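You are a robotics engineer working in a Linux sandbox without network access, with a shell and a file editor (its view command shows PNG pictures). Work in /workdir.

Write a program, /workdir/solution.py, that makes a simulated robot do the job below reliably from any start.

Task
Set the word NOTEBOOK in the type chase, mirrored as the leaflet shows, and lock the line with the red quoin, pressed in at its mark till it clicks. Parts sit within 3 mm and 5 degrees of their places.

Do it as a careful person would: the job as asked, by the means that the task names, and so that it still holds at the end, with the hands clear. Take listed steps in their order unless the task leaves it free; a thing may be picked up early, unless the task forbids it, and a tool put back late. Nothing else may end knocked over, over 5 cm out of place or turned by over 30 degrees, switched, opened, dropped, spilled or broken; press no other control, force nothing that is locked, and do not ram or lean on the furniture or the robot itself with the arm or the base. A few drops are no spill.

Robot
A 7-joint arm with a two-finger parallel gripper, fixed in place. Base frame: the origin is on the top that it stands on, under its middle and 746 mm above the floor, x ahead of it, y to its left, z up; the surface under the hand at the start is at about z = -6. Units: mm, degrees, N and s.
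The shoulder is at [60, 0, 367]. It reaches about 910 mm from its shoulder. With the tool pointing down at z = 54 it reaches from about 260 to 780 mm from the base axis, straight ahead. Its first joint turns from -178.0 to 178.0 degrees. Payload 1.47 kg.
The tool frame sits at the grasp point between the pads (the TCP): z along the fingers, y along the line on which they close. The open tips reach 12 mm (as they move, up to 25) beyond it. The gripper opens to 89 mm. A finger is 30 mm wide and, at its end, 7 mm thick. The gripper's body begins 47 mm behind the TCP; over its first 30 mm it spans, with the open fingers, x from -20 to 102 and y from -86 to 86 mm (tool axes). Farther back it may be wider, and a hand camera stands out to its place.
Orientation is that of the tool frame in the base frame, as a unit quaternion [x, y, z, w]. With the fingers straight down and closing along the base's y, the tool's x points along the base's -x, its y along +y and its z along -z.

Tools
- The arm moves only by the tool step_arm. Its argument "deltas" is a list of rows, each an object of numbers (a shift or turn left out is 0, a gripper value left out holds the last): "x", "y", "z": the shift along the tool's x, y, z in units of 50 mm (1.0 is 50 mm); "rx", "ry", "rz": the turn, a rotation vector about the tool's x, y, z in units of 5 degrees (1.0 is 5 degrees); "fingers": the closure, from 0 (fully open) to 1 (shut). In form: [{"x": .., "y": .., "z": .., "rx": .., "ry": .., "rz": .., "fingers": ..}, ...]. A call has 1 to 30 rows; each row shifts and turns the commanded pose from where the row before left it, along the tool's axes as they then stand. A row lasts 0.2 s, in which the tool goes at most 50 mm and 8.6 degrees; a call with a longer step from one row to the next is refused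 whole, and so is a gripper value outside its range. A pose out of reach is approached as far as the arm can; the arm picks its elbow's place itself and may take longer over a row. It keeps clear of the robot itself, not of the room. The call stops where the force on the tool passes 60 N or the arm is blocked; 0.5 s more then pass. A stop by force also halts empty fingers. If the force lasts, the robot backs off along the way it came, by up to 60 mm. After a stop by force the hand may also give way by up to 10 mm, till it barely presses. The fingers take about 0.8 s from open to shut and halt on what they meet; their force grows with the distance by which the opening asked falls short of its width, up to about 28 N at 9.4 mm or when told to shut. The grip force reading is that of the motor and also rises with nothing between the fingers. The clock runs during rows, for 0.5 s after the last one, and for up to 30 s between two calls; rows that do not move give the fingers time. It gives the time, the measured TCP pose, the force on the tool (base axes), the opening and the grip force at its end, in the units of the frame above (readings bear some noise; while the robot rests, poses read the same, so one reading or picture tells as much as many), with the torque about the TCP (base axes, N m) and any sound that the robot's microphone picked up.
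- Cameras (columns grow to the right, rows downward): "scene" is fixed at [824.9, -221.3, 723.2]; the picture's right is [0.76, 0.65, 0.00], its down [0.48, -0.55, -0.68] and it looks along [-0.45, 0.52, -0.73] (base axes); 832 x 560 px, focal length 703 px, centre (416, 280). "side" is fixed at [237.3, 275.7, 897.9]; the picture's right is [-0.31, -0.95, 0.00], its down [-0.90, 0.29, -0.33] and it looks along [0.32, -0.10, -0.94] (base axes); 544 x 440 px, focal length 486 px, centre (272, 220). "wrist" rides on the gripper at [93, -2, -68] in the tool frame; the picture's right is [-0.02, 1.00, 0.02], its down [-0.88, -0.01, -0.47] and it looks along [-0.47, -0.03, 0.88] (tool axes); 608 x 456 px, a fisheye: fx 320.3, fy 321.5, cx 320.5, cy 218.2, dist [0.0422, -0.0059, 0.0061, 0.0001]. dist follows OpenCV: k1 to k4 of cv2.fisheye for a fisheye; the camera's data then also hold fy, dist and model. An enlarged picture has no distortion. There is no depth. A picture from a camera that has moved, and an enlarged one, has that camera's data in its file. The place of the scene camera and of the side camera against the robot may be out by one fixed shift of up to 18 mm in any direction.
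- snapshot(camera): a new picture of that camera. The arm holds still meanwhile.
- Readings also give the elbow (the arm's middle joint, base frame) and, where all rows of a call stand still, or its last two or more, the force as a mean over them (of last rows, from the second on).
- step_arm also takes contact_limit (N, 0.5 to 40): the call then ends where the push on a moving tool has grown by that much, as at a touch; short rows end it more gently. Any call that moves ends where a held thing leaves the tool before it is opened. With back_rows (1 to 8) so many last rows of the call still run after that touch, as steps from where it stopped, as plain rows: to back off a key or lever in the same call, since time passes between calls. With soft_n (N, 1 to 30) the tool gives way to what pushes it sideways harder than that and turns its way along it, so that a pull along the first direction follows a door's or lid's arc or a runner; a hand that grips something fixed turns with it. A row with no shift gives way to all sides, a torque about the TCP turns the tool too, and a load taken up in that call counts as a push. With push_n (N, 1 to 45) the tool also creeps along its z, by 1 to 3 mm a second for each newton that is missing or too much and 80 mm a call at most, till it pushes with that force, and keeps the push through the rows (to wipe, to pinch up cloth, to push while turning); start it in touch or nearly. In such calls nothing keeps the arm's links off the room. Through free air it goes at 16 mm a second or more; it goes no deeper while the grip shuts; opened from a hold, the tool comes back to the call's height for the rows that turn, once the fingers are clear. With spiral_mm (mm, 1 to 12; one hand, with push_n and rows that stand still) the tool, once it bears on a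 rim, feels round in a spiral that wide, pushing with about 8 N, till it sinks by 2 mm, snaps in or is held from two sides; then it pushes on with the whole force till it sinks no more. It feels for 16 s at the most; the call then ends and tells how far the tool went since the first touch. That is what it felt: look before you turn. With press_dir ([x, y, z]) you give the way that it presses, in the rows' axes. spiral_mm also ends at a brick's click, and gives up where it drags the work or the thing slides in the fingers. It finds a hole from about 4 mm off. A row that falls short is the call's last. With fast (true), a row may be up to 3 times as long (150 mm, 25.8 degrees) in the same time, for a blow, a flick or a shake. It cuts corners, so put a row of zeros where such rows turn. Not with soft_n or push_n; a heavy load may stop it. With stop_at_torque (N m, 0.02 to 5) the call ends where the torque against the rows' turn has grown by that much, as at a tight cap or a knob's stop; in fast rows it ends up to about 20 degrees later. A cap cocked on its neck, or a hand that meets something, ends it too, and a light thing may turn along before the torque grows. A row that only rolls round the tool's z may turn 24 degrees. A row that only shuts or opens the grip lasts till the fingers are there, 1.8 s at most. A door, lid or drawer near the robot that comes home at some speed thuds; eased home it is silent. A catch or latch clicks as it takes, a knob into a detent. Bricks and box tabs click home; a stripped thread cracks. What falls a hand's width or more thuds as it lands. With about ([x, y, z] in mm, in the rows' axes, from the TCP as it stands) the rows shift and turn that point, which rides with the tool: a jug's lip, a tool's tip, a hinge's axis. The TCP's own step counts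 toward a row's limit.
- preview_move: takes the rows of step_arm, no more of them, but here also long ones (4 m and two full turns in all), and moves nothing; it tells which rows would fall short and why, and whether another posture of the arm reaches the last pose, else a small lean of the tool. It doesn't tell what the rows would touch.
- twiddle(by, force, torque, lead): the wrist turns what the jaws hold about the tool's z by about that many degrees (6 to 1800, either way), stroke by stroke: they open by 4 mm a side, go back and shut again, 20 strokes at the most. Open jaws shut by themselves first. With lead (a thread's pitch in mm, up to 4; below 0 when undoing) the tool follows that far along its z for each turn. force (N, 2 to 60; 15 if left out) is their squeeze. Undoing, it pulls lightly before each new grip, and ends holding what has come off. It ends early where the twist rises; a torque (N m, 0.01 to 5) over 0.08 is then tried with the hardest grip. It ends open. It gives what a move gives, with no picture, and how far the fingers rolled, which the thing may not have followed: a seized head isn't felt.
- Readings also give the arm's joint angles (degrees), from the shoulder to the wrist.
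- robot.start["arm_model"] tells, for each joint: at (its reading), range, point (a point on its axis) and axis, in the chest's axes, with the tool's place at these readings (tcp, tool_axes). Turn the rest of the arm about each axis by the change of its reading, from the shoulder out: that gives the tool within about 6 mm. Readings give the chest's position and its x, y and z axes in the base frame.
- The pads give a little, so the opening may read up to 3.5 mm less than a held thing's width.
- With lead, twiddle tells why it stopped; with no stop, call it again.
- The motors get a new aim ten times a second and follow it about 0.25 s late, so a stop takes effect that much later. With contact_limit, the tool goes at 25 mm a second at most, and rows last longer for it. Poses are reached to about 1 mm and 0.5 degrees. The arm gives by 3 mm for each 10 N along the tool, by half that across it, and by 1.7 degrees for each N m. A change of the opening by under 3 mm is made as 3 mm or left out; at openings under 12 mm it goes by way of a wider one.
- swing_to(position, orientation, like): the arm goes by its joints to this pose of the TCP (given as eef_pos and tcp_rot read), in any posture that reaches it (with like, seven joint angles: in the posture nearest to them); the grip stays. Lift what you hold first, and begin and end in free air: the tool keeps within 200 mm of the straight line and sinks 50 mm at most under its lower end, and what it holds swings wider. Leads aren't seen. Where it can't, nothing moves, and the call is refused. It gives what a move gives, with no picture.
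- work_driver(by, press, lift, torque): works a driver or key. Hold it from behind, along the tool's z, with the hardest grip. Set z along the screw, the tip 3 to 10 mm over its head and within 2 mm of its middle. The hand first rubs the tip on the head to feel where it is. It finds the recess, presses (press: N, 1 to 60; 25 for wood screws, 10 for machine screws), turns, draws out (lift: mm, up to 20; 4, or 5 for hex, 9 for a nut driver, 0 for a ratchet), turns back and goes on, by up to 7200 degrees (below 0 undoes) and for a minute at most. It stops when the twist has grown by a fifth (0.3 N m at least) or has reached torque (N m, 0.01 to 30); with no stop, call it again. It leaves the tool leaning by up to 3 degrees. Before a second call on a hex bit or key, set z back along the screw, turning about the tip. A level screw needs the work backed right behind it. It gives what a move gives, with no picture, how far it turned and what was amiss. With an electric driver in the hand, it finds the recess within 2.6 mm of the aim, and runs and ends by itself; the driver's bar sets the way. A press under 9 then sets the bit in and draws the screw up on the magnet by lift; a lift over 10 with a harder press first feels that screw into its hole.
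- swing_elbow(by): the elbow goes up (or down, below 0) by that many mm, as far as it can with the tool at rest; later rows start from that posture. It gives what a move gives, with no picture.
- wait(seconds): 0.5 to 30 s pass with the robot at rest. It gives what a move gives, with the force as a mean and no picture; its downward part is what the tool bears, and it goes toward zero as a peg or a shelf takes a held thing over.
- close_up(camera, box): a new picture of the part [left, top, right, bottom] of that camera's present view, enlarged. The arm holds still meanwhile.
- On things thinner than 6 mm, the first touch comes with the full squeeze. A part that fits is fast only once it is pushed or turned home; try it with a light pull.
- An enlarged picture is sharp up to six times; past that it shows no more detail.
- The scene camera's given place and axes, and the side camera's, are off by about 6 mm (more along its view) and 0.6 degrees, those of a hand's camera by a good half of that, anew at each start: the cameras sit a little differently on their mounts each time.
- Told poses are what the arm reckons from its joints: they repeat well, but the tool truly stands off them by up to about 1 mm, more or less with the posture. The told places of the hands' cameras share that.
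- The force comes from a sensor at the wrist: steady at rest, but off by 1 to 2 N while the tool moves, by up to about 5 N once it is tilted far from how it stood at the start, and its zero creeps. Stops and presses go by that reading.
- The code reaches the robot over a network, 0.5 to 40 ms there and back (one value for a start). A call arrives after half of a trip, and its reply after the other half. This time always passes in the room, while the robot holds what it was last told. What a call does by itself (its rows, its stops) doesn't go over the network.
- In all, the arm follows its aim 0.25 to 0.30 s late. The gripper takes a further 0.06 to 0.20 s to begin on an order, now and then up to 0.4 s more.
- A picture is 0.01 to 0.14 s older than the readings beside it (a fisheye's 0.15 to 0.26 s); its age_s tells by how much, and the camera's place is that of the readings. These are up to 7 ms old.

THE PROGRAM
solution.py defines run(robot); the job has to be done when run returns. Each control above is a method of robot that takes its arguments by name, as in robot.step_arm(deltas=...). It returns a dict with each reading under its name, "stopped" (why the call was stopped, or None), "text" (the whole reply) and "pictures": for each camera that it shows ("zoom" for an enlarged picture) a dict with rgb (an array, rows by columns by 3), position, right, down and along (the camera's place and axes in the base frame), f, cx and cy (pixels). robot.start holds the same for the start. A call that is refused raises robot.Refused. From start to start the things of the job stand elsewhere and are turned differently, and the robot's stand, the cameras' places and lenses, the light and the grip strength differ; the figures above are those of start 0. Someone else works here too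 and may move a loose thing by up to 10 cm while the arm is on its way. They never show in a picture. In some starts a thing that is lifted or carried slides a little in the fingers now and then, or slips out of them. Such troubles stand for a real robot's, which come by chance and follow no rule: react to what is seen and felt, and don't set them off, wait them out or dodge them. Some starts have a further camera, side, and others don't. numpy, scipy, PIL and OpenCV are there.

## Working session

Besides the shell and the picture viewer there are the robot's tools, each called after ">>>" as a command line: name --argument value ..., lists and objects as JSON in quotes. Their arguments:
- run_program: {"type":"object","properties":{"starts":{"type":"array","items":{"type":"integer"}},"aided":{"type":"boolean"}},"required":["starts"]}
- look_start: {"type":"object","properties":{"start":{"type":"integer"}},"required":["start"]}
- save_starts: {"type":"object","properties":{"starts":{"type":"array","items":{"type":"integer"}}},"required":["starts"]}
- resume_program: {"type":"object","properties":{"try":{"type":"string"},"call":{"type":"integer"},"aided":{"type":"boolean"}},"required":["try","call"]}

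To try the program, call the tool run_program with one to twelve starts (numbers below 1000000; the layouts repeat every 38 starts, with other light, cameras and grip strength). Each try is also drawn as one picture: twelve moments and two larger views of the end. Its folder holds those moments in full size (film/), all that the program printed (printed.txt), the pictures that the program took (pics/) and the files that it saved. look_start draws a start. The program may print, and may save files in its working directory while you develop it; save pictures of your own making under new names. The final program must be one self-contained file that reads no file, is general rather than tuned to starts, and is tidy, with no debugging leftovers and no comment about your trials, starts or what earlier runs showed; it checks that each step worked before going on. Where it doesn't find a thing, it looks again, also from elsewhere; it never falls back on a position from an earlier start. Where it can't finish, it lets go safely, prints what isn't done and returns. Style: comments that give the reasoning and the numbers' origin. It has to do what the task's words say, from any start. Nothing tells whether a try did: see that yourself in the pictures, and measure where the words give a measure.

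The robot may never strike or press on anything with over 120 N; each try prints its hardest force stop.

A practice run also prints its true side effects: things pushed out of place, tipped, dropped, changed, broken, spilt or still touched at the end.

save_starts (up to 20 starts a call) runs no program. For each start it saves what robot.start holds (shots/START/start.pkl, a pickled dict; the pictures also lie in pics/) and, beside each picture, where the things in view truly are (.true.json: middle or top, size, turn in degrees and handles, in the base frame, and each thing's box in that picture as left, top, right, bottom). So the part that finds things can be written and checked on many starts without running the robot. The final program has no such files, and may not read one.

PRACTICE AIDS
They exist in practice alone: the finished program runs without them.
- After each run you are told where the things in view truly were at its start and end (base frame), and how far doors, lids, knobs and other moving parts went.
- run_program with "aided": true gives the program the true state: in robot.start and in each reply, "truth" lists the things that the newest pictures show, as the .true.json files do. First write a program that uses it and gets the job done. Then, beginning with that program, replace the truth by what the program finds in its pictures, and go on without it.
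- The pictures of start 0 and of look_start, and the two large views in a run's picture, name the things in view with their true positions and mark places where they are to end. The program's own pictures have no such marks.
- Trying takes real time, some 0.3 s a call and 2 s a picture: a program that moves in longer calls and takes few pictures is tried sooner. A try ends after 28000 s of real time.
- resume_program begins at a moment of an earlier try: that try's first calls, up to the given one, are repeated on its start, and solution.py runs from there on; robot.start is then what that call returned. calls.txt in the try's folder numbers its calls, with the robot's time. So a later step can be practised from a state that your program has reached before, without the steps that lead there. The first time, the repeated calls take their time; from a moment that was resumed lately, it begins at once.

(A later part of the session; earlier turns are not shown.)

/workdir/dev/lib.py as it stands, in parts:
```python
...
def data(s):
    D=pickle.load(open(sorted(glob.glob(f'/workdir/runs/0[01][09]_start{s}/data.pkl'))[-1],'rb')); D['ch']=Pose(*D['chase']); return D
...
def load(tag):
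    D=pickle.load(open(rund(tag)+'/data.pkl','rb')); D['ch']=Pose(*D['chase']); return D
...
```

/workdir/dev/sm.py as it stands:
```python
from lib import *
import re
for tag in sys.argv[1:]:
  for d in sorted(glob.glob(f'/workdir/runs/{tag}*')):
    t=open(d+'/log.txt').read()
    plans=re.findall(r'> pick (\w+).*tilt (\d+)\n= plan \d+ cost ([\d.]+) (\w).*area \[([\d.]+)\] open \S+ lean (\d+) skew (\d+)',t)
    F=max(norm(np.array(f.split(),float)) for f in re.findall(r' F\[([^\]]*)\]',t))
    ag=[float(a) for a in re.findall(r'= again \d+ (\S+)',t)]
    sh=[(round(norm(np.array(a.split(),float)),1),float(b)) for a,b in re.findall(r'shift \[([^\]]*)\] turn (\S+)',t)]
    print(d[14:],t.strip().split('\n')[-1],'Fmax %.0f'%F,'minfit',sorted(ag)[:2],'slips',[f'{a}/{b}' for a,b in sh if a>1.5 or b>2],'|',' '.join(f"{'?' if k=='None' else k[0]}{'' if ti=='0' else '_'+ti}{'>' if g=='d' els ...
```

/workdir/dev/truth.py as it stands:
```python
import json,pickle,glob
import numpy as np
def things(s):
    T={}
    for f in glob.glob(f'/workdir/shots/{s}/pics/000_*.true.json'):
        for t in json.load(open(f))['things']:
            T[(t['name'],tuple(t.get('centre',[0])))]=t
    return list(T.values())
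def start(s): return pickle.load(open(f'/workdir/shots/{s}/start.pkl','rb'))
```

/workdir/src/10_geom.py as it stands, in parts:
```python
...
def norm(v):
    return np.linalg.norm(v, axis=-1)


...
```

```bash
cd /workdir/dev && python sm.py 019; cat > mv.py <<'E'
from lib import *
for tag in sys.argv[1:]:
  for d in sorted(glob.glob(f'/workdir/runs/{tag}*/data.pkl')):
    D=pickle.load(open(d,'rb')); last={}
    for n in sorted(D['pics']):
        for t in D['pics'][n]['truth'] or []:
            if 'quoin' in t['name'] or ('letter' in t['name'] and t['name'][7] in 'notebk'): continue
            s=(t['centre'],t['yaw'],t['tilt'])
            if t['name'] in last and last[t['name']][1]!=s: print(d[14:28],t['name'],last[t['name']],n,s)
            last[t['name']]=(n,s)
E
python mv.py 015 016 019
```

```text
019_start122 real 707 cpu 68 Fmax 10 minfit [0.26, 0.82] slips [] | N> O> T> E> B> O> O.s24 O> K_90. K_90. K_90.35 K> q_90>45 q> [('6}', 'snap')] REF 3
019_start124 real 875 cpu 103 Fmax 10 minfit [0.8, 0.81] slips ['9.4/3.3', '2.2/0.8', '2.4/2.5', '2.0/2.7', '3.2/3.8', '2.7/4.2', '1.6/1.9', '0.9/2.1', '1.7/2.3', '1.3/2.4', '1.8/2.0', '0.8/2.2', '1.5/2.2', '0.8/2.4', '1.6/1.7'] | N.s22 N> O> T_90. T> E> E> E> E> E> E> E> E> B> O> O_90. O_90.40 O> K> q_90. q> [('10}', 'snap')] REF 1
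019_start125 real 640 cpu 56 Fmax 21 minfit [0.82, 0.83] slips ['2.8/1.2', '0.8/3.3'] | N> O> T> E> B_90.30 B_1> O> O.40s12 O> K> K> q_90>45 q> [('20}', 'snap')] REF 23
019_start126 real 748 cpu 59 Fmax 32 minfit [0.78, 0.82] slips ['3.1/0.2', '1.7/1.3', '1.6/0.0'] | N> O> O> T> E. E> E_90. E> B> O> O> O> K. K> q_90>45 [('30}', 'snap')] REF 0
019_start151 real 1099 cpu 112 Fmax 10 minfit [0.75, 0.8] slips ['1.5/3.1'] | N> N> O. O> T_90. T> E.30 E_90. E> B> B_90.40 B_90.30 B> O> O_90.40 O> O_90. O> K> q_90>30 q> [('6}', 'snap')] REF 9
019_start2017 real 839 cpu 71 Fmax 20 minfit [0.22, 0.81] slips ['2.0/0.9', '1.8/0.2'] | N> O> O> O_90. O> T> E> E> E> B> O_90. O> ?_180. O_90. O> K> q_90>55 [('20}', 'snap')] REF 0
019_start2018 real 688 cpu 54 Fmax 39 minfit [0.81, 0.84] slips ['1.6/0.0', '1.7/0.1', '2.3/6.6'] | N> O> T_90. T_90. T> E. E> B> O> ?_90. O_90.35 O> K> q_90. q_90>60 [('38}', 'snap')] REF 1
019_start2019 real 652 cpu 56 Fmax 39 minfit [0.78, 0.82] slips ['1.4/4.0', '2.0/4.1', '1.7/3.1'] | N> O. O> T> E> B> O> O_90. O_90.45 O> K> q_90.40 q> [('38}', 'snap')] REF 0
019_start2021 real 537 cpu 42 Fmax 41 minfit [0.86, 0.88] slips [] | N> O> T> E> E> B> O> O> K> q_90>50 [('38}', 'snap')] REF 1
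019_start2023 real 716 cpu 61 Fmax 33 minfit [0.12, 0.81] slips ['2.4/0.4', '7.2/1.8', '1.6/0.2', '2.6/1.1', '2.0/0.5', '1.6/0.0', '2.4/0.1', '1.7/0.1'] | N. N> O> O> ?_90. T> E> E> B> O> O> K> K> q_90>30 q> [('30}', 'snap')] REF 17
019_start2030 real 620 cpu 54 Fmax 32 minfit [0.86, 0.88] slips ['1.6/0.2', '1.7/0.0'] | N> O. O> T> E. E> B> O> O> K> q_90. q> [('30}', 'snap')] REF 0
019_start2031 real 571 cpu 45 Fmax 40 minfit [0.85, 0.87] slips [] | N> O> T> E. E> B. B> O> O> K> q_90>65 [('38}', 'snap')] REF 0
015_start1/dat stamping foil roll (75, ([926.0, 284.0, 53.0], 41.0, 0)) 75 ([1017.0, 337.0, 53.0], 50.0, 0)
015_start1/dat stamping foil roll (75, ([1017.0, 337.0, 53.0], 50.0, 0)) 78 ([926.0, 284.0, 53.0], 41.0, 0)
015_start1/dat stamping foil roll (78, ([926.0, 284.0, 53.0], 41.0, 0)) 78 ([1017.0, 337.0, 53.0], 50.0, 0)
015_start1/dat stamping foil roll (78, ([1017.0, 337.0, 53.0], 50.0, 0)) 81 ([926.0, 284.0, 53.0], 41.0, 0)
015_start1/dat stamping foil roll (81, ([926.0, 284.0, 53.0], 41.0, 0)) 81 ([1017.0, 337.0, 53.0], 50.0, 0)
015_start1/dat stamping foil roll (81, ([1017.0, 337.0, 53.0], 50.0, 0)) 84 ([926.0, 284.0, 53.0], 41.0, 0)
015_start1/dat stamping foil roll (84, ([926.0, 284.0, 53.0], 41.0, 0)) 84 ([1017.0, 337.0, 53.0], 50.0, 0)
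015_start1/dat stamping foil roll (84, ([1017.0, 337.0, 53.0], 50.0, 0)) 101 ([926.0, 284.0, 53.0], 41.0, 0)
015_start1/dat stamping foil roll (101, ([926.0, 284.0, 53.0], 41.0, 0)) 101 ([1017.0, 337.0, 53.0], 50.0, 0)
015_start1/dat stamping foil roll (101, ([1017.0, 337.0, 53.0], 50.0, 0)) 105 ([926.0, 284.0, 53.0], 41.0, 0)
015_start1/dat stamping foil roll (105, ([926.0, 284.0, 53.0], 41.0, 0)) 105 ([1017.0, 337.0, 53.0], 50.0, 0)
015_start1/dat stamping foil roll (105, ([1017.0, 337.0, 53.0], 50.0, 0)) 120 ([926.0, 284.0, 53.0], 41.0, 0)
015_start1/dat stamping foil roll (132, ([926.0, 284.0, 53.0], 41.0, 0)) 132 ([1017.0, 337.0, 53.0], 50.0, 0)
015_start1/dat stamping foil roll (132, ([1017.0, 337.0, 53.0], 50.0, 0)) 135 ([926.0, 284.0, 53.0], 41.0, 0)
015_start1/dat stamping foil roll (140, ([926.0, 284.0, 53.0], 41.0, 0)) 140 ([1017.0, 337.0, 53.0], 50.0, 0)
015_start1/dat stamping foil roll (140, ([1017.0, 337.0, 53.0], 50.0, 0)) 162 ([926.0, 284.0, 53.0], 41.0, 0)
015_start1/dat stamping foil roll (205, ([926.0, 284.0, 53.0], 41.0, 0)) 205 ([1017.0, 337.0, 53.0], 50.0, 0)
015_start1/dat stamping foil roll (205, ([1017.0, 337.0, 53.0], 50.0, 0)) 216 ([926.0, 284.0, 53.0], 41.0, 0)
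015_start1/dat stamping foil roll (240, ([926.0, 284.0, 53.0], 41.0, 0)) 240 ([1017.0, 337.0, 53.0], 50.0, 0)
015_start1/dat stamping foil roll (240, ([1017.0, 337.0, 53.0], 50.0, 0)) 243 ([926.0, 284.0, 53.0], 41.0, 0)
015_start1/dat stamping foil roll (243, ([926.0, 284.0, 53.0], 41.0, 0)) 243 ([1017.0, 337.0, 53.0], 50.0, 0)
015_start1/dat stamping foil roll (243, ([1017.0, 337.0, 53.0], 50.0, 0)) 248 ([926.0, 284.0, 53.0], 41.0, 0)
015_start1/dat stamping foil roll (248, ([926.0, 284.0, 53.0], 41.0, 0)) 248 ([1017.0, 337.0, 53.0], 50.0, 0)
015_start1/dat stamping foil roll (248, ([1017.0, 337.0, 53.0], 50.0, 0)) 354 ([926.0, 284.0, 53.0], 41.0, 0)
015_start1/dat stamping foil roll (376, ([926.0, 284.0, 53.0], 41.0, 0)) 376 ([1017.0, 337.0, 53.0], 50.0, 0)
015_start1/dat stamping foil roll (376, ([1017.0, 337.0, 53.0], 50.0, 0)) 531 ([926.0, 284.0, 53.0], 41.0, 0)
015_start1/dat stamping foil roll (531, ([926.0, 284.0, 53.0], 41.0, 0)) 531 ([1017.0, 337.0, 53.0], 50.0, 0)
015_start14/da stamping foil roll (83, ([652.0, -720.0, 54.0], -114.0, 0)) 83 ([695.0, -887.0, 54.0], -115.0, 0)
015_start14/da stamping foil roll (83, ([695.0, -887.0, 54.0], -115.0, 0)) 86 ([652.0, -720.0, 54.0], -114.0, 0)
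015_start14/da stamping foil roll (86, ([652.0, -720.0, 54.0], -114.0, 0)) 86 ([695.0, -887.0, 54.0], -115.0, 0)
015_start14/da stamping foil roll (86, ([695.0, -887.0, 54.0], -115.0, 0)) 92 ([652.0, -720.0, 54.0], -114.0, 0)
015_start14/da stamping foil roll (98, ([652.0, -720.0, 54.0], -114.0, 0)) 98 ([695.0, -887.0, 54.0], -115.0, 0)
015_start14/da stamping foil roll (98, ([695.0, -887.0, 54.0], -115.0, 0)) 101 ([652.0, -720.0, 54.0], -114.0, 0)
015_start14/da stamping foil roll (423, ([652.0, -720.0, 54.0], -114.0, 0)) 423 ([695.0, -887.0, 54.0], -115.0, 0)
015_start14/da stamping foil roll (423, ([695.0, -887.0, 54.0], -115.0, 0)) 445 ([652.0, -720.0, 54.0], -114.0, 0)
015_start14/da stamping foil roll (445, ([652.0, -720.0, 54.0], -114.0, 0)) 445 ([695.0, -887.0, 54.0], -115.0, 0)
015_start14/da stamping foil roll (445, ([695.0, -887.0, 54.0], -115.0, 0)) 513 ([652.0, -720.0, 54.0], -114.0, 0)
015_start15/da leaflet (100, ([753.0, -5.0, 140.0], -41.0, 0)) 103 ([755.0, -5.0, 140.0], -41.0, 0)
015_start15/da stamping foil roll (103, ([1034.0, -176.0, 57.0], -6.0, 0)) 103 ([1095.0, -255.0, 57.0], -8.0, 0)
015_start15/da stamping foil roll (103, ([1095.0, -255.0, 57.0], -8.0, 0)) 106 ([1034.0, -176.0, 57.0], -6.0, 0)
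015_start15/da stamping foil roll (106, ([1034.0, -176.0, 57.0], -6.0, 0)) 106 ([1095.0, -255.0, 57.0], -8.0, 0)
015_start15/da stamping foil roll (106, ([1095.0, -255.0, 57.0], -8.0, 0)) 112 ([1034.0, -176.0, 57.0], -6.0, 0)
015_start15/da stamping foil roll (124, ([1034.0, -176.0, 57.0], -6.0, 0)) 124 ([1095.0, -255.0, 57.0], -8.0, 0)
015_start15/da stamping foil roll (124, ([1095.0, -255.0, 57.0], -8.0, 0)) 130 ([1034.0, -176.0, 57.0], -6.0, 0)
015_start15/da stamping foil roll (130, ([1034.0, -176.0, 57.0], -6.0, 0)) 130 ([1095.0, -255.0, 57.0], -8.0, 0)
015_start15/da stamping foil roll (130, ([1095.0, -255.0, 57.0], -8.0, 0)) 142 ([1034.0, -176.0, 57.0], -6.0, 0)
015_start15/da stamping foil roll (164, ([1034.0, -176.0, 57.0], -6.0, 0)) 164 ([1095.0, -255.0, 57.0], -8.0, 0)
015_start15/da stamping foil roll (164, ([1095.0, -255.0, 57.0], -8.0, 0)) 321 ([1034.0, -176.0, 57.0], -6.0, 0)
015_start15/da stamping foil roll (321, ([1034.0, -176.0, 57.0], -6.0, 0)) 321 ([1095.0, -255.0, 57.0], -8.0, 0)
015_start15/da stamping foil roll (321, ([1095.0, -255.0, 57.0], -8.0, 0)) 408 ([1034.0, -176.0, 57.0], -6.0, 0)
015_start15/da stamping foil roll (408, ([1034.0, -176.0, 57.0], -6.0, 0)) 408 ([1095.0, -255.0, 57.0], -8.0, 0)
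015_start26/da stamping foil roll (76, ([839.0, 511.0, 49.0], 18.0, 0)) 76 ([998.0, 503.0, 49.0], 46.0, 0)
015_start26/da stamping foil roll (76, ([998.0, 503.0, 49.0], 46.0, 0)) 79 ([839.0, 511.0, 49.0], 18.0, 0)
015_start26/da stamping foil roll (95, ([839.0, 511.0, 49.0], 18.0, 0)) 95 ([998.0, 503.0, 49.0], 46.0, 0)
015_start26/da stamping foil roll (95, ([998.0, 503.0, 49.0], 46.0, 0)) 98 ([839.0, 511.0, 49.0], 18.0, 0)
015_start26/da stamping foil roll (107, ([839.0, 511.0, 49.0], 18.0, 0)) 107 ([998.0, 503.0, 49.0], 46.0, 0)
015_start26/da stamping foil roll (107, ([998.0, 503.0, 49.0], 46.0, 0)) 110 ([839.0, 511.0, 49.0], 18.0, 0)
015_start26/da stamping foil roll (110, ([839.0, 511.0, 49.0], 18.0, 0)) 110 ([998.0, 503.0, 49.0], 46.0, 0)
015_start26/da stamping foil roll (110, ([998.0, 503.0, 49.0], 46.0, 0)) 134 ([839.0, 511.0, 49.0], 18.0, 0)
015_start26/da stamping foil roll (140, ([839.0, 511.0, 49.0], 18.0, 0)) 140 ([998.0, 503.0, 49.0], 46.0, 0)
015_start26/da stamping foil roll (140, ([998.0, 503.0, 49.0], 46.0, 0)) 145 ([839.0, 511.0, 49.0], 18.0, 0)
015_start26/da stamping foil roll (254, ([839.0, 511.0, 49.0], 18.0, 0)) 254 ([998.0, 503.0, 49.0], 46.0, 0)
015_start26/da stamping foil roll (254, ([998.0, 503.0, 49.0], 46.0, 0)) 363 ([839.0, 511.0, 49.0], 18.0, 0)
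015_start26/da stamping foil roll (363, ([839.0, 511.0, 49.0], 18.0, 0)) 363 ([998.0, 503.0, 49.0], 46.0, 0)
015_start26/da stamping foil roll (363, ([998.0, 503.0, 49.0], 46.0, 0)) 486 ([839.0, 511.0, 49.0], 18.0, 0)
015_start26/da stamping foil roll (486, ([839.0, 511.0, 49.0], 18.0, 0)) 486 ([998.0, 503.0, 49.0], 46.0, 0)
015_start26/da stamping foil roll (486, ([998.0, 503.0, 49.0], 46.0, 0)) 564 ([839.0, 511.0, 49.0], 18.0, 0)
015_start26/da stamping foil roll (604, ([839.0, 511.0, 49.0], 18.0, 0)) 604 ([998.0, 503.0, 49.0], 46.0, 0)
015_start26/da stamping foil roll (604, ([998.0, 503.0, 49.0], 46.0, 0)) 607 ([839.0, 511.0, 49.0], 18.0, 0)
015_start26/da stamping foil roll (629, ([839.0, 511.0, 49.0], 18.0, 0)) 629 ([998.0, 503.0, 49.0], 46.0, 0)
015_start26/da stamping foil roll (629, ([998.0, 503.0, 49.0], 46.0, 0)) 637 ([839.0, 511.0, 49.0], 18.0, 0)
015_start26/da stamping foil roll (704, ([839.0, 511.0, 49.0], 18.0, 0)) 704 ([998.0, 503.0, 49.0], 46.0, 0)
015_start28/da stamping foil roll (105, ([805.0, 526.0, 51.0], 7.0, 0)) 105 ([929.0, 536.0, 51.0], -39.0, 0)
015_start28/da stamping foil roll (105, ([929.0, 536.0, 51.0], -39.0, 0)) 108 ([805.0, 526.0, 51.0], 7.0, 0)
015_start28/da stamping foil roll (108, ([805.0, 526.0, 51.0], 7.0, 0)) 108 ([929.0, 536.0, 51.0], -39.0, 0)
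015_start28/da stamping foil roll (108, ([929.0, 536.0, 51.0], -39.0, 0)) 123 ([805.0, 526.0, 51.0], 7.0, 0)
015_start28/da stamping foil roll (126, ([805.0, 526.0, 51.0], 7.0, 0)) 126 ([929.0, 536.0, 51.0], -39.0, 0)
015_start28/da stamping foil roll (126, ([929.0, 536.0, 51.0], -39.0, 0)) 129 ([805.0, 526.0, 51.0], 7.0, 0)
015_start28/da stamping foil roll (129, ([805.0, 526.0, 51.0], 7.0, 0)) 129 ([929.0, 536.0, 51.0], -39.0, 0)
015_start28/da stamping foil roll (129, ([929.0, 536.0, 51.0], -39.0, 0)) 132 ([805.0, 526.0, 51.0], 7.0, 0)
015_start28/da stamping foil roll (132, ([805.0, 526.0, 51.0], 7.0, 0)) 132 ([929.0, 536.0, 51.0], -39.0, 0)
015_start28/da stamping foil roll (132, ([929.0, 536.0, 51.0], -39.0, 0)) 135 ([805.0, 526.0, 51.0], 7.0, 0)
015_start28/da stamping foil roll (138, ([805.0, 526.0, 51.0], 7.0, 0)) 138 ([929.0, 536.0, 51.0], -39.0, 0)
015_start28/da stamping foil roll (138, ([929.0, 536.0, 51.0], -39.0, 0)) 143 ([805.0, 526.0, 51.0], 7.0, 0)
015_start28/da stamping foil roll (210, ([805.0, 526.0, 51.0], 7.0, 0)) 210 ([929.0, 536.0, 51.0], -39.0, 0)
015_start28/da stamping foil roll (210, ([929.0, 536.0, 51.0], -39.0, 0)) 217 ([805.0, 526.0, 51.0], 7.0, 0)
015_start28/da stamping foil roll (232, ([805.0, 526.0, 51.0], 7.0, 0)) 232 ([929.0, 536.0, 51.0], -39.0, 0)
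015_start28/da stamping foil roll (232, ([929.0, 536.0, 51.0], -39.0, 0)) 329 ([805.0, 526.0, 51.0], 7.0, 0)
015_start28/da stamping foil roll (361, ([805.0, 526.0, 51.0], 7.0, 0)) 361 ([929.0, 536.0, 51.0], -39.0, 0)
015_start28/da stamping foil roll (361, ([929.0, 536.0, 51.0], -39.0, 0)) 494 ([805.0, 526.0, 51.0], 7.0, 0)
015_start28/da stamping foil roll (494, ([805.0, 526.0, 51.0], 7.0, 0)) 494 ([929.0, 536.0, 51.0], -39.0, 0)
015_start35/da stamping foil roll (107, ([803.0, 424.0, 52.0], 19.0, 0)) 107 ([919.0, 478.0, 52.0], 63.0, 0)
015_start35/da stamping foil roll (107, ([919.0, 478.0, 52.0], 63.0, 0)) 110 ([803.0, 424.0, 52.0], 19.0, 0)
015_start35/da stamping foil roll (110, ([803.0, 424.0, 52.0], 19.0, 0)) 110 ([919.0, 478.0, 52.0], 63.0, 0)
015_start35/da stamping foil roll (110, ([919.0, 478.0, 52.0], 63.0, 0)) 113 ([803.0, 424.0, 52.0], 19.0, 0)
015_start35/da stamping foil roll (122, ([803.0, 424.0, 52.0], 19.0, 0)) 122 ([919.0, 478.0, 52.0], 63.0, 0)
015_start35/da stamping foil roll (122, ([919.0, 478.0, 52.0], 63.0, 0)) 125 ([803.0, 424.0, 52.0], 19.0, 0)
015_start35/da stamping foil roll (128, ([803.0, 424.0, 52.0], 19.0, 0)) 128 ([919.0, 478.0, 52.0], 63.0, 0)
015_start35/da stamping foil roll (128, ([919.0, 478.0, 52.0], 63.0, 0)) 131 ([803.0, 424.0, 52.0], 19.0, 0)
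015_start35/da stamping foil roll (183, ([803.0, 424.0, 52.0], 19.0, 0)) 183 ([919.0, 478.0, 52.0], 63.0, 0)
015_start35/da stamping foil roll (183, ([919.0, 478.0, 52.0], 63.0, 0)) 195 ([803.0, 424.0, 52.0], 19.0, 0)
015_start35/da stamping foil roll (228, ([803.0, 424.0, 52.0], 19.0, 0)) 228 ([919.0, 478.0, 52.0], 63.0, 0)
015_start35/da stamping foil roll (228, ([919.0, 478.0, 52.0], 63.0, 0)) 233 ([803.0, 424.0, 52.0], 19.0, 0)
015_start35/da stamping foil roll (377, ([803.0, 424.0, 52.0], 19.0, 0)) 377 ([919.0, 478.0, 52.0], 63.0, 0)
015_start35/da stamping foil roll (377, ([919.0, 478.0, 52.0], 63.0, 0)) 380 ([803.0, 424.0, 52.0], 19.0, 0)
015_start35/da stamping foil roll (410, ([803.0, 424.0, 52.0], 19.0, 0)) 410 ([919.0, 478.0, 52.0], 63.0, 0)
015_start35/da stamping foil roll (410, ([919.0, 478.0, 52.0], 63.0, 0)) 413 ([803.0, 424.0, 52.0], 19.0, 0)
015_start35/da stamping foil roll (510, ([803.0, 424.0, 52.0], 19.0, 0)) 510 ([919.0, 478.0, 52.0], 63.0, 0)
015_start35/da stamping foil roll (510, ([919.0, 478.0, 52.0], 63.0, 0)) 513 ([803.0, 424.0, 52.0], 19.0, 0)
015_start35/da stamping foil roll (609, ([803.0, 424.0, 52.0], 19.0, 0)) 609 ([919.0, 478.0, 52.0], 63.0, 0)
015_start35/da stamping foil roll (609, ([919.0, 478.0, 52.0], 63.0, 0)) 612 ([803.0, 424.0, 52.0], 19.0, 0)
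016_start116/d stamping foil roll (92, ([876.0, -278.0, 50.0], -55.0, 0)) 92 ([984.0, -387.0, 50.0], -14.0, 0)
016_start116/d stamping foil roll (92, ([984.0, -387.0, 50.0], -14.0, 0)) 95 ([876.0, -278.0, 50.0], -55.0, 0)
016_start116/d stamping foil roll (95, ([876.0, -278.0, 50.0], -55.0, 0)) 95 ([984.0, -387.0, 50.0], -14.0, 0)
016_start116/d stamping foil roll (95, ([984.0, -387.0, 50.0], -14.0, 0)) 120 ([876.0, -278.0, 50.0], -55.0, 0)
016_start116/d stamping foil roll (129, ([876.0, -278.0, 50.0], -55.0, 0)) 129 ([984.0, -387.0, 50.0], -14.0, 0)
< truncated lines 130-405 >
...-20.0, 0)
019_start151/d stamping foil roll (672, ([885.0, -80.0, 51.0], -20.0, 0)) 672 ([1014.0, -132.0, 51.0], -17.0, 0)
019_start151/d stamping foil roll (672, ([1014.0, -132.0, 51.0], -17.0, 0)) 675 ([885.0, -80.0, 51.0], -20.0, 0)
019_start151/d stamping foil roll (675, ([885.0, -80.0, 51.0], -20.0, 0)) 675 ([1014.0, -132.0, 51.0], -17.0, 0)
019_start151/d stamping foil roll (675, ([1014.0, -132.0, 51.0], -17.0, 0)) 684 ([885.0, -80.0, 51.0], -20.0, 0)
019_start151/d stamping foil roll (730, ([885.0, -80.0, 51.0], -20.0, 0)) 730 ([1014.0, -132.0, 51.0], -17.0, 0)
019_start151/d stamping foil roll (730, ([1014.0, -132.0, 51.0], -17.0, 0)) 862 ([885.0, -80.0, 51.0], -20.0, 0)
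019_start151/d stamping foil roll (862, ([885.0, -80.0, 51.0], -20.0, 0)) 862 ([1014.0, -132.0, 51.0], -17.0, 0)
019_start2017/ stamping foil roll (60, ([889.0, 365.0, 51.0], 34.0, 0)) 60 ([995.0, 384.0, 51.0], 2.0, 0)
019_start2017/ stamping foil roll (60, ([995.0, 384.0, 51.0], 2.0, 0)) 63 ([889.0, 365.0, 51.0], 34.0, 0)
019_start2017/ stamping foil roll (63, ([889.0, 365.0, 51.0], 34.0, 0)) 63 ([995.0, 384.0, 51.0], 2.0, 0)
019_start2017/ stamping foil roll (63, ([995.0, 384.0, 51.0], 2.0, 0)) 66 ([889.0, 365.0, 51.0], 34.0, 0)
019_start2017/ stamping foil roll (66, ([889.0, 365.0, 51.0], 34.0, 0)) 66 ([995.0, 384.0, 51.0], 2.0, 0)
019_start2017/ stamping foil roll (66, ([995.0, 384.0, 51.0], 2.0, 0)) 69 ([889.0, 365.0, 51.0], 34.0, 0)
019_start2017/ stamping foil roll (69, ([889.0, 365.0, 51.0], 34.0, 0)) 69 ([995.0, 384.0, 51.0], 2.0, 0)
019_start2017/ stamping foil roll (69, ([995.0, 384.0, 51.0], 2.0, 0)) 72 ([889.0, 365.0, 51.0], 34.0, 0)
019_start2017/ stamping foil roll (72, ([889.0, 365.0, 51.0], 34.0, 0)) 72 ([995.0, 384.0, 51.0], 2.0, 0)
019_start2017/ stamping foil roll (72, ([995.0, 384.0, 51.0], 2.0, 0)) 75 ([889.0, 365.0, 51.0], 34.0, 0)
019_start2017/ stamping foil roll (96, ([889.0, 365.0, 51.0], 34.0, 0)) 96 ([995.0, 384.0, 51.0], 2.0, 0)
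019_start2017/ stamping foil roll (96, ([995.0, 384.0, 51.0], 2.0, 0)) 123 ([889.0, 365.0, 51.0], 34.0, 0)
019_start2017/ stamping foil roll (123, ([889.0, 365.0, 51.0], 34.0, 0)) 123 ([995.0, 384.0, 51.0], 2.0, 0)
019_start2017/ stamping foil roll (123, ([995.0, 384.0, 51.0], 2.0, 0)) 126 ([889.0, 365.0, 51.0], 34.0, 0)
019_start2017/ stamping foil roll (126, ([889.0, 365.0, 51.0], 34.0, 0)) 126 ([995.0, 384.0, 51.0], 2.0, 0)
019_start2017/ stamping foil roll (126, ([995.0, 384.0, 51.0], 2.0, 0)) 129 ([889.0, 365.0, 51.0], 34.0, 0)
019_start2017/ stamping foil roll (132, ([889.0, 365.0, 51.0], 34.0, 0)) 132 ([995.0, 384.0, 51.0], 2.0, 0)
019_start2017/ stamping foil roll (132, ([995.0, 384.0, 51.0], 2.0, 0)) 137 ([889.0, 365.0, 51.0], 34.0, 0)
019_start2017/ stamping foil roll (137, ([889.0, 365.0, 51.0], 34.0, 0)) 137 ([995.0, 384.0, 51.0], 2.0, 0)
019_start2017/ stamping foil roll (137, ([995.0, 384.0, 51.0], 2.0, 0)) 144 ([889.0, 365.0, 51.0], 34.0, 0)
019_start2017/ stamping foil roll (261, ([889.0, 365.0, 51.0], 34.0, 0)) 261 ([995.0, 384.0, 51.0], 2.0, 0)
019_start2017/ stamping foil roll (261, ([995.0, 384.0, 51.0], 2.0, 0)) 285 ([889.0, 365.0, 51.0], 34.0, 0)
019_start2017/ stamping foil roll (302, ([889.0, 365.0, 51.0], 34.0, 0)) 302 ([995.0, 384.0, 51.0], 2.0, 0)
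019_start2017/ stamping foil roll (302, ([995.0, 384.0, 51.0], 2.0, 0)) 309 ([889.0, 365.0, 51.0], 34.0, 0)
019_start2017/ stamping foil roll (324, ([889.0, 365.0, 51.0], 34.0, 0)) 324 ([995.0, 384.0, 51.0], 2.0, 0)
019_start2017/ stamping foil roll (324, ([995.0, 384.0, 51.0], 2.0, 0)) 433 ([889.0, 365.0, 51.0], 34.0, 0)
019_start2017/ stamping foil roll (433, ([889.0, 365.0, 51.0], 34.0, 0)) 433 ([995.0, 384.0, 51.0], 2.0, 0)
019_start2017/ stamping foil roll (433, ([995.0, 384.0, 51.0], 2.0, 0)) 478 ([889.0, 365.0, 51.0], 34.0, 0)
019_start2017/ stamping foil roll (489, ([889.0, 365.0, 51.0], 34.0, 0)) 489 ([995.0, 384.0, 51.0], 2.0, 0)
019_start2017/ stamping foil roll (489, ([995.0, 384.0, 51.0], 2.0, 0)) 492 ([889.0, 365.0, 51.0], 34.0, 0)
019_start2017/ stamping foil roll (632, ([889.0, 365.0, 51.0], 34.0, 0)) 632 ([995.0, 384.0, 51.0], 2.0, 0)
019_start2018/ stamping foil roll (58, ([788.0, 559.0, 48.0], -41.0, 0)) 58 ([919.0, 619.0, 48.0], 14.0, 0)
019_start2018/ stamping foil roll (58, ([919.0, 619.0, 48.0], 14.0, 0)) 62 ([788.0, 559.0, 48.0], -41.0, 0)
019_start2018/ stamping foil roll (62, ([788.0, 559.0, 48.0], -41.0, 0)) 62 ([919.0, 619.0, 48.0], 14.0, 0)
019_start2018/ stamping foil roll (62, ([919.0, 619.0, 48.0], 14.0, 0)) 66 ([788.0, 559.0, 48.0], -41.0, 0)
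019_start2018/ stamping foil roll (66, ([788.0, 559.0, 48.0], -41.0, 0)) 66 ([919.0, 619.0, 48.0], 14.0, 0)
019_start2018/ stamping foil roll (66, ([919.0, 619.0, 48.0], 14.0, 0)) 69 ([788.0, 559.0, 48.0], -41.0, 0)
019_start2018/ stamping foil roll (69, ([788.0, 559.0, 48.0], -41.0, 0)) 69 ([919.0, 619.0, 48.0], 14.0, 0)
019_start2018/ stamping foil roll (69, ([919.0, 619.0, 48.0], 14.0, 0)) 72 ([788.0, 559.0, 48.0], -41.0, 0)
019_start2018/ stamping foil roll (72, ([788.0, 559.0, 48.0], -41.0, 0)) 72 ([919.0, 619.0, 48.0], 14.0, 0)
019_start2018/ stamping foil roll (72, ([919.0, 619.0, 48.0], 14.0, 0)) 75 ([788.0, 559.0, 48.0], -41.0, 0)
019_start2018/ stamping foil roll (75, ([788.0, 559.0, 48.0], -41.0, 0)) 75 ([919.0, 619.0, 48.0], 14.0, 0)
019_start2018/ stamping foil roll (75, ([919.0, 619.0, 48.0], 14.0, 0)) 78 ([788.0, 559.0, 48.0], -41.0, 0)
019_start2018/ stamping foil roll (78, ([788.0, 559.0, 48.0], -41.0, 0)) 78 ([919.0, 619.0, 48.0], 14.0, 0)
019_start2018/ stamping foil roll (78, ([919.0, 619.0, 48.0], 14.0, 0)) 81 ([788.0, 559.0, 48.0], -41.0, 0)
019_start2018/ stamping foil roll (81, ([788.0, 559.0, 48.0], -41.0, 0)) 81 ([919.0, 619.0, 48.0], 14.0, 0)
019_start2018/ stamping foil roll (81, ([919.0, 619.0, 48.0], 14.0, 0)) 84 ([788.0, 559.0, 48.0], -41.0, 0)
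019_start2018/ stamping foil roll (106, ([788.0, 559.0, 48.0], -41.0, 0)) 106 ([919.0, 619.0, 48.0], 14.0, 0)
019_start2018/ stamping foil roll (106, ([919.0, 619.0, 48.0], 14.0, 0)) 109 ([788.0, 559.0, 48.0], -41.0, 0)
019_start2018/ stamping foil roll (109, ([788.0, 559.0, 48.0], -41.0, 0)) 109 ([919.0, 619.0, 48.0], 14.0, 0)
019_start2018/ stamping foil roll (109, ([919.0, 619.0, 48.0], 14.0, 0)) 136 ([788.0, 559.0, 48.0], -41.0, 0)
019_start2018/ stamping foil roll (144, ([788.0, 559.0, 48.0], -41.0, 0)) 144 ([919.0, 619.0, 48.0], 14.0, 0)
019_start2018/ stamping foil roll (144, ([919.0, 619.0, 48.0], 14.0, 0)) 151 ([788.0, 559.0, 48.0], -41.0, 0)
019_start2018/ stamping foil roll (188, ([788.0, 559.0, 48.0], -41.0, 0)) 188 ([919.0, 619.0, 48.0], 14.0, 0)
019_start2018/ stamping foil roll (188, ([919.0, 619.0, 48.0], 14.0, 0)) 324 ([788.0, 559.0, 48.0], -41.0, 0)
019_start2018/ stamping foil roll (324, ([788.0, 559.0, 48.0], -41.0, 0)) 324 ([919.0, 619.0, 48.0], 14.0, 0)
019_start2018/ stamping foil roll (324, ([919.0, 619.0, 48.0], 14.0, 0)) 346 ([788.0, 559.0, 48.0], -41.0, 0)
019_start2018/ stamping foil roll (346, ([788.0, 559.0, 48.0], -41.0, 0)) 346 ([919.0, 619.0, 48.0], 14.0, 0)
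019_start2018/ stamping foil roll (346, ([919.0, 619.0, 48.0], 14.0, 0)) 447 ([788.0, 559.0, 48.0], -41.0, 0)
019_start2018/ stamping foil roll (507, ([788.0, 559.0, 48.0], -41.0, 0)) 507 ([919.0, 619.0, 48.0], 14.0, 0)
019_start2021/ stamping foil roll (82, ([845.0, 433.0, 52.0], 31.0, 0)) 82 ([956.0, 521.0, 52.0], -30.0, 0)
019_start2021/ stamping foil roll (82, ([956.0, 521.0, 52.0], -30.0, 0)) 85 ([845.0, 433.0, 52.0], 31.0, 0)
019_start2021/ stamping foil roll (85, ([845.0, 433.0, 52.0], 31.0, 0)) 85 ([956.0, 521.0, 52.0], -30.0, 0)
019_start2021/ stamping foil roll (85, ([956.0, 521.0, 52.0], -30.0, 0)) 97 ([845.0, 433.0, 52.0], 31.0, 0)
019_start2021/ stamping foil roll (112, ([845.0, 433.0, 52.0], 31.0, 0)) 112 ([956.0, 521.0, 52.0], -30.0, 0)
019_start2021/ stamping foil roll (112, ([956.0, 521.0, 52.0], -30.0, 0)) 115 ([845.0, 433.0, 52.0], 31.0, 0)
019_start2021/ stamping foil roll (115, ([845.0, 433.0, 52.0], 31.0, 0)) 115 ([956.0, 521.0, 52.0], -30.0, 0)
019_start2021/ stamping foil roll (115, ([956.0, 521.0, 52.0], -30.0, 0)) 125 ([845.0, 433.0, 52.0], 31.0, 0)
019_start2021/ stamping foil roll (128, ([845.0, 433.0, 52.0], 31.0, 0)) 128 ([956.0, 521.0, 52.0], -30.0, 0)
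019_start2021/ stamping foil roll (128, ([956.0, 521.0, 52.0], -30.0, 0)) 133 ([845.0, 433.0, 52.0], 31.0, 0)
019_start2021/ stamping foil roll (263, ([845.0, 433.0, 52.0], 31.0, 0)) 263 ([956.0, 521.0, 52.0], -30.0, 0)
019_start2021/ stamping foil roll (263, ([956.0, 521.0, 52.0], -30.0, 0)) 285 ([845.0, 433.0, 52.0], 31.0, 0)
019_start2021/ stamping foil roll (285, ([845.0, 433.0, 52.0], 31.0, 0)) 285 ([956.0, 521.0, 52.0], -30.0, 0)
019_start2021/ leaflet (332, ([449.0, 451.0, 122.0], 6.0, 0)) 341 ([449.0, 453.0, 122.0], 5.0, 0)
019_start2021/ stamping foil roll (285, ([956.0, 521.0, 52.0], -30.0, 0)) 371 ([845.0, 433.0, 52.0], 31.0, 0)
019_start2021/ stamping foil roll (371, ([845.0, 433.0, 52.0], 31.0, 0)) 371 ([956.0, 521.0, 52.0], -30.0, 0)
019_start2023/ stamping foil roll (53, ([947.0, -277.0, 44.0], -72.0, 0)) 53 ([961.0, -368.0, 44.0], -24.0, 0)
019_start2023/ stamping foil roll (93, ([961.0, -368.0, 44.0], -24.0, 0)) 93 ([947.0, -277.0, 44.0], -72.0, 0)
019_start2023/ stamping foil roll (96, ([947.0, -277.0, 44.0], -72.0, 0)) 96 ([961.0, -368.0, 44.0], -24.0, 0)
019_start2023/ stamping foil roll (96, ([961.0, -368.0, 44.0], -24.0, 0)) 99 ([947.0, -277.0, 44.0], -72.0, 0)
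019_start2023/ stamping foil roll (99, ([947.0, -277.0, 44.0], -72.0, 0)) 99 ([961.0, -368.0, 44.0], -24.0, 0)
019_start2023/ stamping foil roll (115, ([961.0, -368.0, 44.0], -24.0, 0)) 115 ([947.0, -277.0, 44.0], -72.0, 0)
019_start2023/ stamping foil roll (118, ([947.0, -277.0, 44.0], -72.0, 0)) 118 ([961.0, -368.0, 44.0], -24.0, 0)
019_start2023/ stamping foil roll (131, ([961.0, -368.0, 44.0], -24.0, 0)) 131 ([947.0, -277.0, 44.0], -72.0, 0)
019_start2023/ stamping foil roll (134, ([947.0, -277.0, 44.0], -72.0, 0)) 134 ([961.0, -368.0, 44.0], -24.0, 0)
019_start2023/ stamping foil roll (134, ([961.0, -368.0, 44.0], -24.0, 0)) 140 ([947.0, -277.0, 44.0], -72.0, 0)
019_start2023/ stamping foil roll (140, ([947.0, -277.0, 44.0], -72.0, 0)) 140 ([961.0, -368.0, 44.0], -24.0, 0)
019_start2023/ stamping foil roll (140, ([961.0, -368.0, 44.0], -24.0, 0)) 193 ([947.0, -277.0, 44.0], -72.0, 0)
019_start2023/ stamping foil roll (193, ([947.0, -277.0, 44.0], -72.0, 0)) 263 ([961.0, -368.0, 44.0], -24.0, 0)
019_start2023/ stamping foil roll (263, ([961.0, -368.0, 44.0], -24.0, 0)) 263 ([947.0, -277.0, 44.0], -72.0, 0)
019_start2023/ stamping foil roll (389, ([947.0, -277.0, 44.0], -72.0, 0)) 389 ([961.0, -368.0, 44.0], -24.0, 0)
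019_start2023/ stamping foil roll (389, ([961.0, -368.0, 44.0], -24.0, 0)) 411 ([947.0, -277.0, 44.0], -72.0, 0)
019_start2023/ stamping foil roll (411, ([947.0, -277.0, 44.0], -72.0, 0)) 411 ([961.0, -368.0, 44.0], -24.0, 0)
019_start2023/ stamping foil roll (411, ([961.0, -368.0, 44.0], -24.0, 0)) 483 ([947.0, -277.0, 44.0], -72.0, 0)
019_start2023/ stamping foil roll (548, ([947.0, -277.0, 44.0], -72.0, 0)) 548 ([961.0, -368.0, 44.0], -24.0, 0)
019_start2030/ stamping foil roll (65, ([889.0, -182.0, 47.0], -29.0, 0)) 65 ([997.0, -242.0, 47.0], -90.0, 0)
019_start2030/ stamping foil roll (65, ([997.0, -242.0, 47.0], -90.0, 0)) 69 ([889.0, -182.0, 47.0], -29.0, 0)
019_start2030/ stamping foil roll (69, ([889.0, -182.0, 47.0], -29.0, 0)) 69 ([997.0, -242.0, 47.0], -90.0, 0)
019_start2030/ stamping foil roll (69, ([997.0, -242.0, 47.0], -90.0, 0)) 72 ([889.0, -182.0, 47.0], -29.0, 0)
019_start2030/ stamping foil roll (125, ([889.0, -182.0, 47.0], -29.0, 0)) 125 ([997.0, -242.0, 47.0], -90.0, 0)
019_start2030/ stamping foil roll (125, ([997.0, -242.0, 47.0], -90.0, 0)) 128 ([889.0, -182.0, 47.0], -29.0, 0)
019_start2030/ stamping foil roll (128, ([889.0, -182.0, 47.0], -29.0, 0)) 128 ([997.0, -242.0, 47.0], -90.0, 0)
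019_start2030/ stamping foil roll (128, ([997.0, -242.0, 47.0], -90.0, 0)) 131 ([889.0, -182.0, 47.0], -29.0, 0)
019_start2030/ stamping foil roll (134, ([889.0, -182.0, 47.0], -29.0, 0)) 134 ([997.0, -242.0, 47.0], -90.0, 0)
019_start2030/ stamping foil roll (134, ([997.0, -242.0, 47.0], -90.0, 0)) 151 ([889.0, -182.0, 47.0], -29.0, 0)
019_start2030/ stamping foil roll (219, ([889.0, -182.0, 47.0], -29.0, 0)) 219 ([997.0, -242.0, 47.0], -90.0, 0)
019_start2030/ stamping foil roll (219, ([997.0, -242.0, 47.0], -90.0, 0)) 328 ([889.0, -182.0, 47.0], -29.0, 0)
019_start2030/ stamping foil roll (328, ([889.0, -182.0, 47.0], -29.0, 0)) 328 ([997.0, -242.0, 47.0], -90.0, 0)
019_start2030/ stamping foil roll (328, ([997.0, -242.0, 47.0], -90.0, 0)) 375 ([889.0, -182.0, 47.0], -29.0, 0)
019_start2030/ stamping foil roll (433, ([889.0, -182.0, 47.0], -29.0, 0)) 433 ([997.0, -242.0, 47.0], -90.0, 0)
019_start2031/ stamping foil roll (70, ([997.0, -119.0, 47.0], -38.0, 0)) 70 ([1068.0, -175.0, 47.0], -14.0, 0)
019_start2031/ stamping foil roll (70, ([1068.0, -175.0, 47.0], -14.0, 0)) 73 ([997.0, -119.0, 47.0], -38.0, 0)
019_start2031/ stamping foil roll (73, ([997.0, -119.0, 47.0], -38.0, 0)) 73 ([1068.0, -175.0, 47.0], -14.0, 0)
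019_start2031/ stamping foil roll (73, ([1068.0, -175.0, 47.0], -14.0, 0)) 82 ([997.0, -119.0, 47.0], -38.0, 0)
019_start2031/ stamping foil roll (82, ([997.0, -119.0, 47.0], -38.0, 0)) 82 ([1068.0, -175.0, 47.0], -14.0, 0)
019_start2031/ stamping foil roll (82, ([1068.0, -175.0, 47.0], -14.0, 0)) 85 ([997.0, -119.0, 47.0], -38.0, 0)
019_start2031/ stamping foil roll (85, ([997.0, -119.0, 47.0], -38.0, 0)) 85 ([1068.0, -175.0, 47.0], -14.0, 0)
019_start2031/ stamping foil roll (85, ([1068.0, -175.0, 47.0], -14.0, 0)) 88 ([997.0, -119.0, 47.0], -38.0, 0)
019_start2031/ stamping foil roll (139, ([997.0, -119.0, 47.0], -38.0, 0)) 139 ([1068.0, -175.0, 47.0], -14.0, 0)
019_start2031/ stamping foil roll (139, ([1068.0, -175.0, 47.0], -14.0, 0)) 144 ([997.0, -119.0, 47.0], -38.0, 0)
019_start2031/ stamping foil roll (144, ([997.0, -119.0, 47.0], -38.0, 0)) 144 ([1068.0, -175.0, 47.0], -14.0, 0)
019_start2031/ stamping foil roll (144, ([1068.0, -175.0, 47.0], -14.0, 0)) 188 ([997.0, -119.0, 47.0], -38.0, 0)
019_start2031/ stamping foil roll (188, ([997.0, -119.0, 47.0], -38.0, 0)) 188 ([1068.0, -175.0, 47.0], -14.0, 0)
019_start2031/ stamping foil roll (188, ([1068.0, -175.0, 47.0], -14.0, 0)) 295 ([997.0, -119.0, 47.0], -38.0, 0)
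019_start2031/ stamping foil roll (295, ([997.0, -119.0, 47.0], -38.0, 0)) 295 ([1068.0, -175.0, 47.0], -14.0, 0)
019_start2031/ stamping foil roll (295, ([1068.0, -175.0, 47.0], -14.0, 0)) 317 ([997.0, -119.0, 47.0], -38.0, 0)
019_start2031/ stamping foil roll (317, ([997.0, -119.0, 47.0], -38.0, 0)) 317 ([1068.0, -175.0, 47.0], -14.0, 0)
019_start2031/ stamping foil roll (317, ([1068.0, -175.0, 47.0], -14.0, 0)) 402 ([997.0, -119.0, 47.0], -38.0, 0)
019_start2031/ stamping foil roll (402, ([997.0, -119.0, 47.0], -38.0, 0)) 402 ([1068.0, -175.0, 47.0], -14.0, 0)
```

```bash
cd /workdir/dev && cat > mv.py <<'E'
from lib import *
for tag in sys.argv[1:]:
  for d in sorted(glob.glob(f'/workdir/runs/{tag}*/data.pkl')):
    D=pickle.load(open(d,'rb')); last=[]
    for n in sorted(D['pics']):
        for t in D['pics'][n]['truth'] or []:
            if 'quoin' in t['name'] or ('letter' in t['name'] and t['name'][7] in 'notebk'): continue
            s=(t['centre'],t['yaw'],t['tilt'])
            o=[l for l in last if l[0]==t['name'] and ('roll' not in l[0] or norm(np.subtract(l[2][0],s[0]))<45)]
            if o:
                if o[0][2]!=s: print(d[14:28],o[0],n,s)
                last.remove(o[0])
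            last.append((t['name'],n,s))
E
python mv.py 015 016 019 | head -12; grep -A14 "#332 " ../runs/019_start2021/log.txt | cut -c1-170; grep -B3 -A4 "#100 " ../runs/015_start15/log.txt | cut -c1-170; grep -A7 "> pick E" ../runs/019_start124/log.txt | grep "again\|plan" | cut -c1-170
```

```text
015_start15/da ('leaflet', 100, ([753.0, -5.0, 140.0], -41.0, 0)) 103 ([755.0, -5.0, 140.0], -41.0, 0)
019_start2021/ ('leaflet', 332, ([449.0, 451.0, 122.0], 6.0, 0)) 341 ([449.0, 453.0, 122.0], 5.0, 0)
  #332 pic
= again 332 0.97 quoin at [-91.8  61.8 -22.4] yaw 83.7 tilt 90 d [-0.5  0.7  0. ] TRUE quoin err [-0.1  0.5  1.1] tilt 90
  #333 step_ t436 [-100.    84.6   37.1] F[-0.7  0.6  0.7] o30.0 g0.0    
  #334 step_ t438 [-100.4   85.2   -0.1] F[-1.3  0.4  0.8] o30.0 g0.0 {'contact_limit': 6}   
  #335 step_ t440 [-100.5   85.2   -0.1] F[-1.3  0.4  0.9] o19.2 g25.2    
  #336 step_ t442 [-100.9   84.5   61.2] F[-1.4  0.8  0.8] o19.2 g25.1    
> insert [-63.    0.    6.5]
  #337 swing_to REFUSED it found no way there; nothing moved (array([  28.,   10.,    0.,  155., -144.,   27.,  -14.]), array([-85. ,   0. ,  73.1]))
  #338 swing t444 [-92.5  42.5  83.6] F[-0.9  0.8  0.9] o19.2 g25.0    [ 51.  16.   1. 149. -90.  49.  78.]
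  #339 swing t447 [-85.    0.3  73.4] F[-0.1  0.3  0.8] o19.2 g24.7    [  29.   10.   -1.  155. -144.   27.  -14.]
  #340 wait t448 [-84.8   0.3  73.4] F[-0.1  0.5  0.3] o19.2 g24.9    
  #341 pic
= again 341 1.0 quoin at [-61.9   0.5  48.6] yaw 0.1 tilt 1 d [ 1.   0.2 -0.3] TRUE quoin err [-0.3  0.3  0.1] tilt 0
= load [-1.6  0.  33.8] shift [-0.6  0.   0.9] turn 1.0
  #343 step_ t449 [-85.6  -0.1  60.1] F[-0.6  0.5  0.5] o19.2 g24.9    
  #97 pic
  #98 swing t128 [-269.2   58.4   96.8] F[-0.3  0.   0.1] o20.0 g0.1    [ 19.   2.  -1. 154. -10.  29.  -8.]
  #99 wait t129 [-269.    58.4   96.9] F[-0.4 -0.2  0.1] o20.0 g0.1    
  #100 pic
= fit 1 2 0.97 K at [-209.2   34.3  -11.3] yaw -104.6 tilt 1 TRUE k err [-0.   1.3 -0.2] tilt 0
< inspect K at [-209.2   34.2  -11.3] yaw -104.5 tilt 0
> inspect [269.8 101.2 -14.9] False
  #101 swing t133 [290.9   0.4  71.1] F[ 0.6 -0.2 -0.1] o20.0 g0.1    [-33.  83.   7.  23.  12.  66. -17.]
= plan 53 cost 1.4 direct piece in tool [-10.   -0.   26.9] area [96.1] open 33.6 lean 0 skew 0 cpu 2.3
= again 270 0.99 E at [-236.1  -78.5  -23.2] yaw -129.8 tilt 0 d [-0.7  0.4  0.1] TRUE e err [-0.   0.3  0.9] tilt 0
= plan 102 cost 1.15 direct piece in tool [-10.   -0.   26.9] area [96.1] open 33.6 lean 0 skew 0 cpu 1.9
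= again 293 0.99 E at [  10.4 -174.6  -23.2] yaw -26.6 tilt 0 d [-0.   0.1  0. ] TRUE e err [ 0.8 -0.2  0.9] tilt 0
= plan 100 cost 1.1 direct piece in tool [-10.    0.   26.9] area [96.1] open 33.6 lean 0 skew 0 cpu 1.5
= again 320 0.98 E at [   6.2 -178.2  -23.3] yaw -56.6 tilt 0 d [-0.   0.3 -0. ] TRUE e err [ 0.4 -0.7  0.8] tilt 0
= plan 100 cost 1.1 direct piece in tool [-10.   -0.   26.9] area [96.1] open 33.6 lean 0 skew 0 cpu 1.5
= again 347 0.98 E at [   6.3 -178.7  -23.3] yaw -56.5 tilt 0 d [ 0.  -0.1  0. ] TRUE e err [ 0.5 -0.1  0.8] tilt 0
= plan 100 cost 1.1 direct piece in tool [-10.   -0.   26.9] area [96.1] open 33.6 lean 0 skew 0 cpu 1.6
= again 370 0.98 E at [   6.6 -178.8  -23.3] yaw -56.4 tilt 0 d [ 0.   0.2 -0. ] TRUE e err [ 0.7 -0.3  0.8] tilt 0
= plan 100 cost 1.1 direct piece in tool [-10.   -0.   26.9] area [96.1] open 33.6 lean 0 skew 0 cpu 1.6
= again 393 0.98 E at [   7.  -179.5  -23.2] yaw -56.7 tilt 0 d [ 0.1 -0.1  0.1] TRUE e err [ 1.1 -0.9  0.9] tilt 0
= plan 100 cost 1.1 direct piece in tool [-10.   -0.   26.9] area [96.1] open 33.6 lean 0 skew 0 cpu 1.8
= again 416 0.98 E at [   6.7 -179.4  -23.2] yaw -56.4 tilt 0 d [ 0.2 -0.2  0.1] TRUE e err [ 0.8 -0.9  0.9] tilt 0
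= plan 100 cost 1.1 direct piece in tool [-10.    0.   26.9] area [96.1] open 33.6 lean 0 skew 0 cpu 1.8
= again 439 0.98 E at [   7.  -179.6  -23.1] yaw -56.5 tilt 0 d [ 0.2 -0.1  0.1] TRUE e err [ 1.1 -1.   0.9] tilt 0
```

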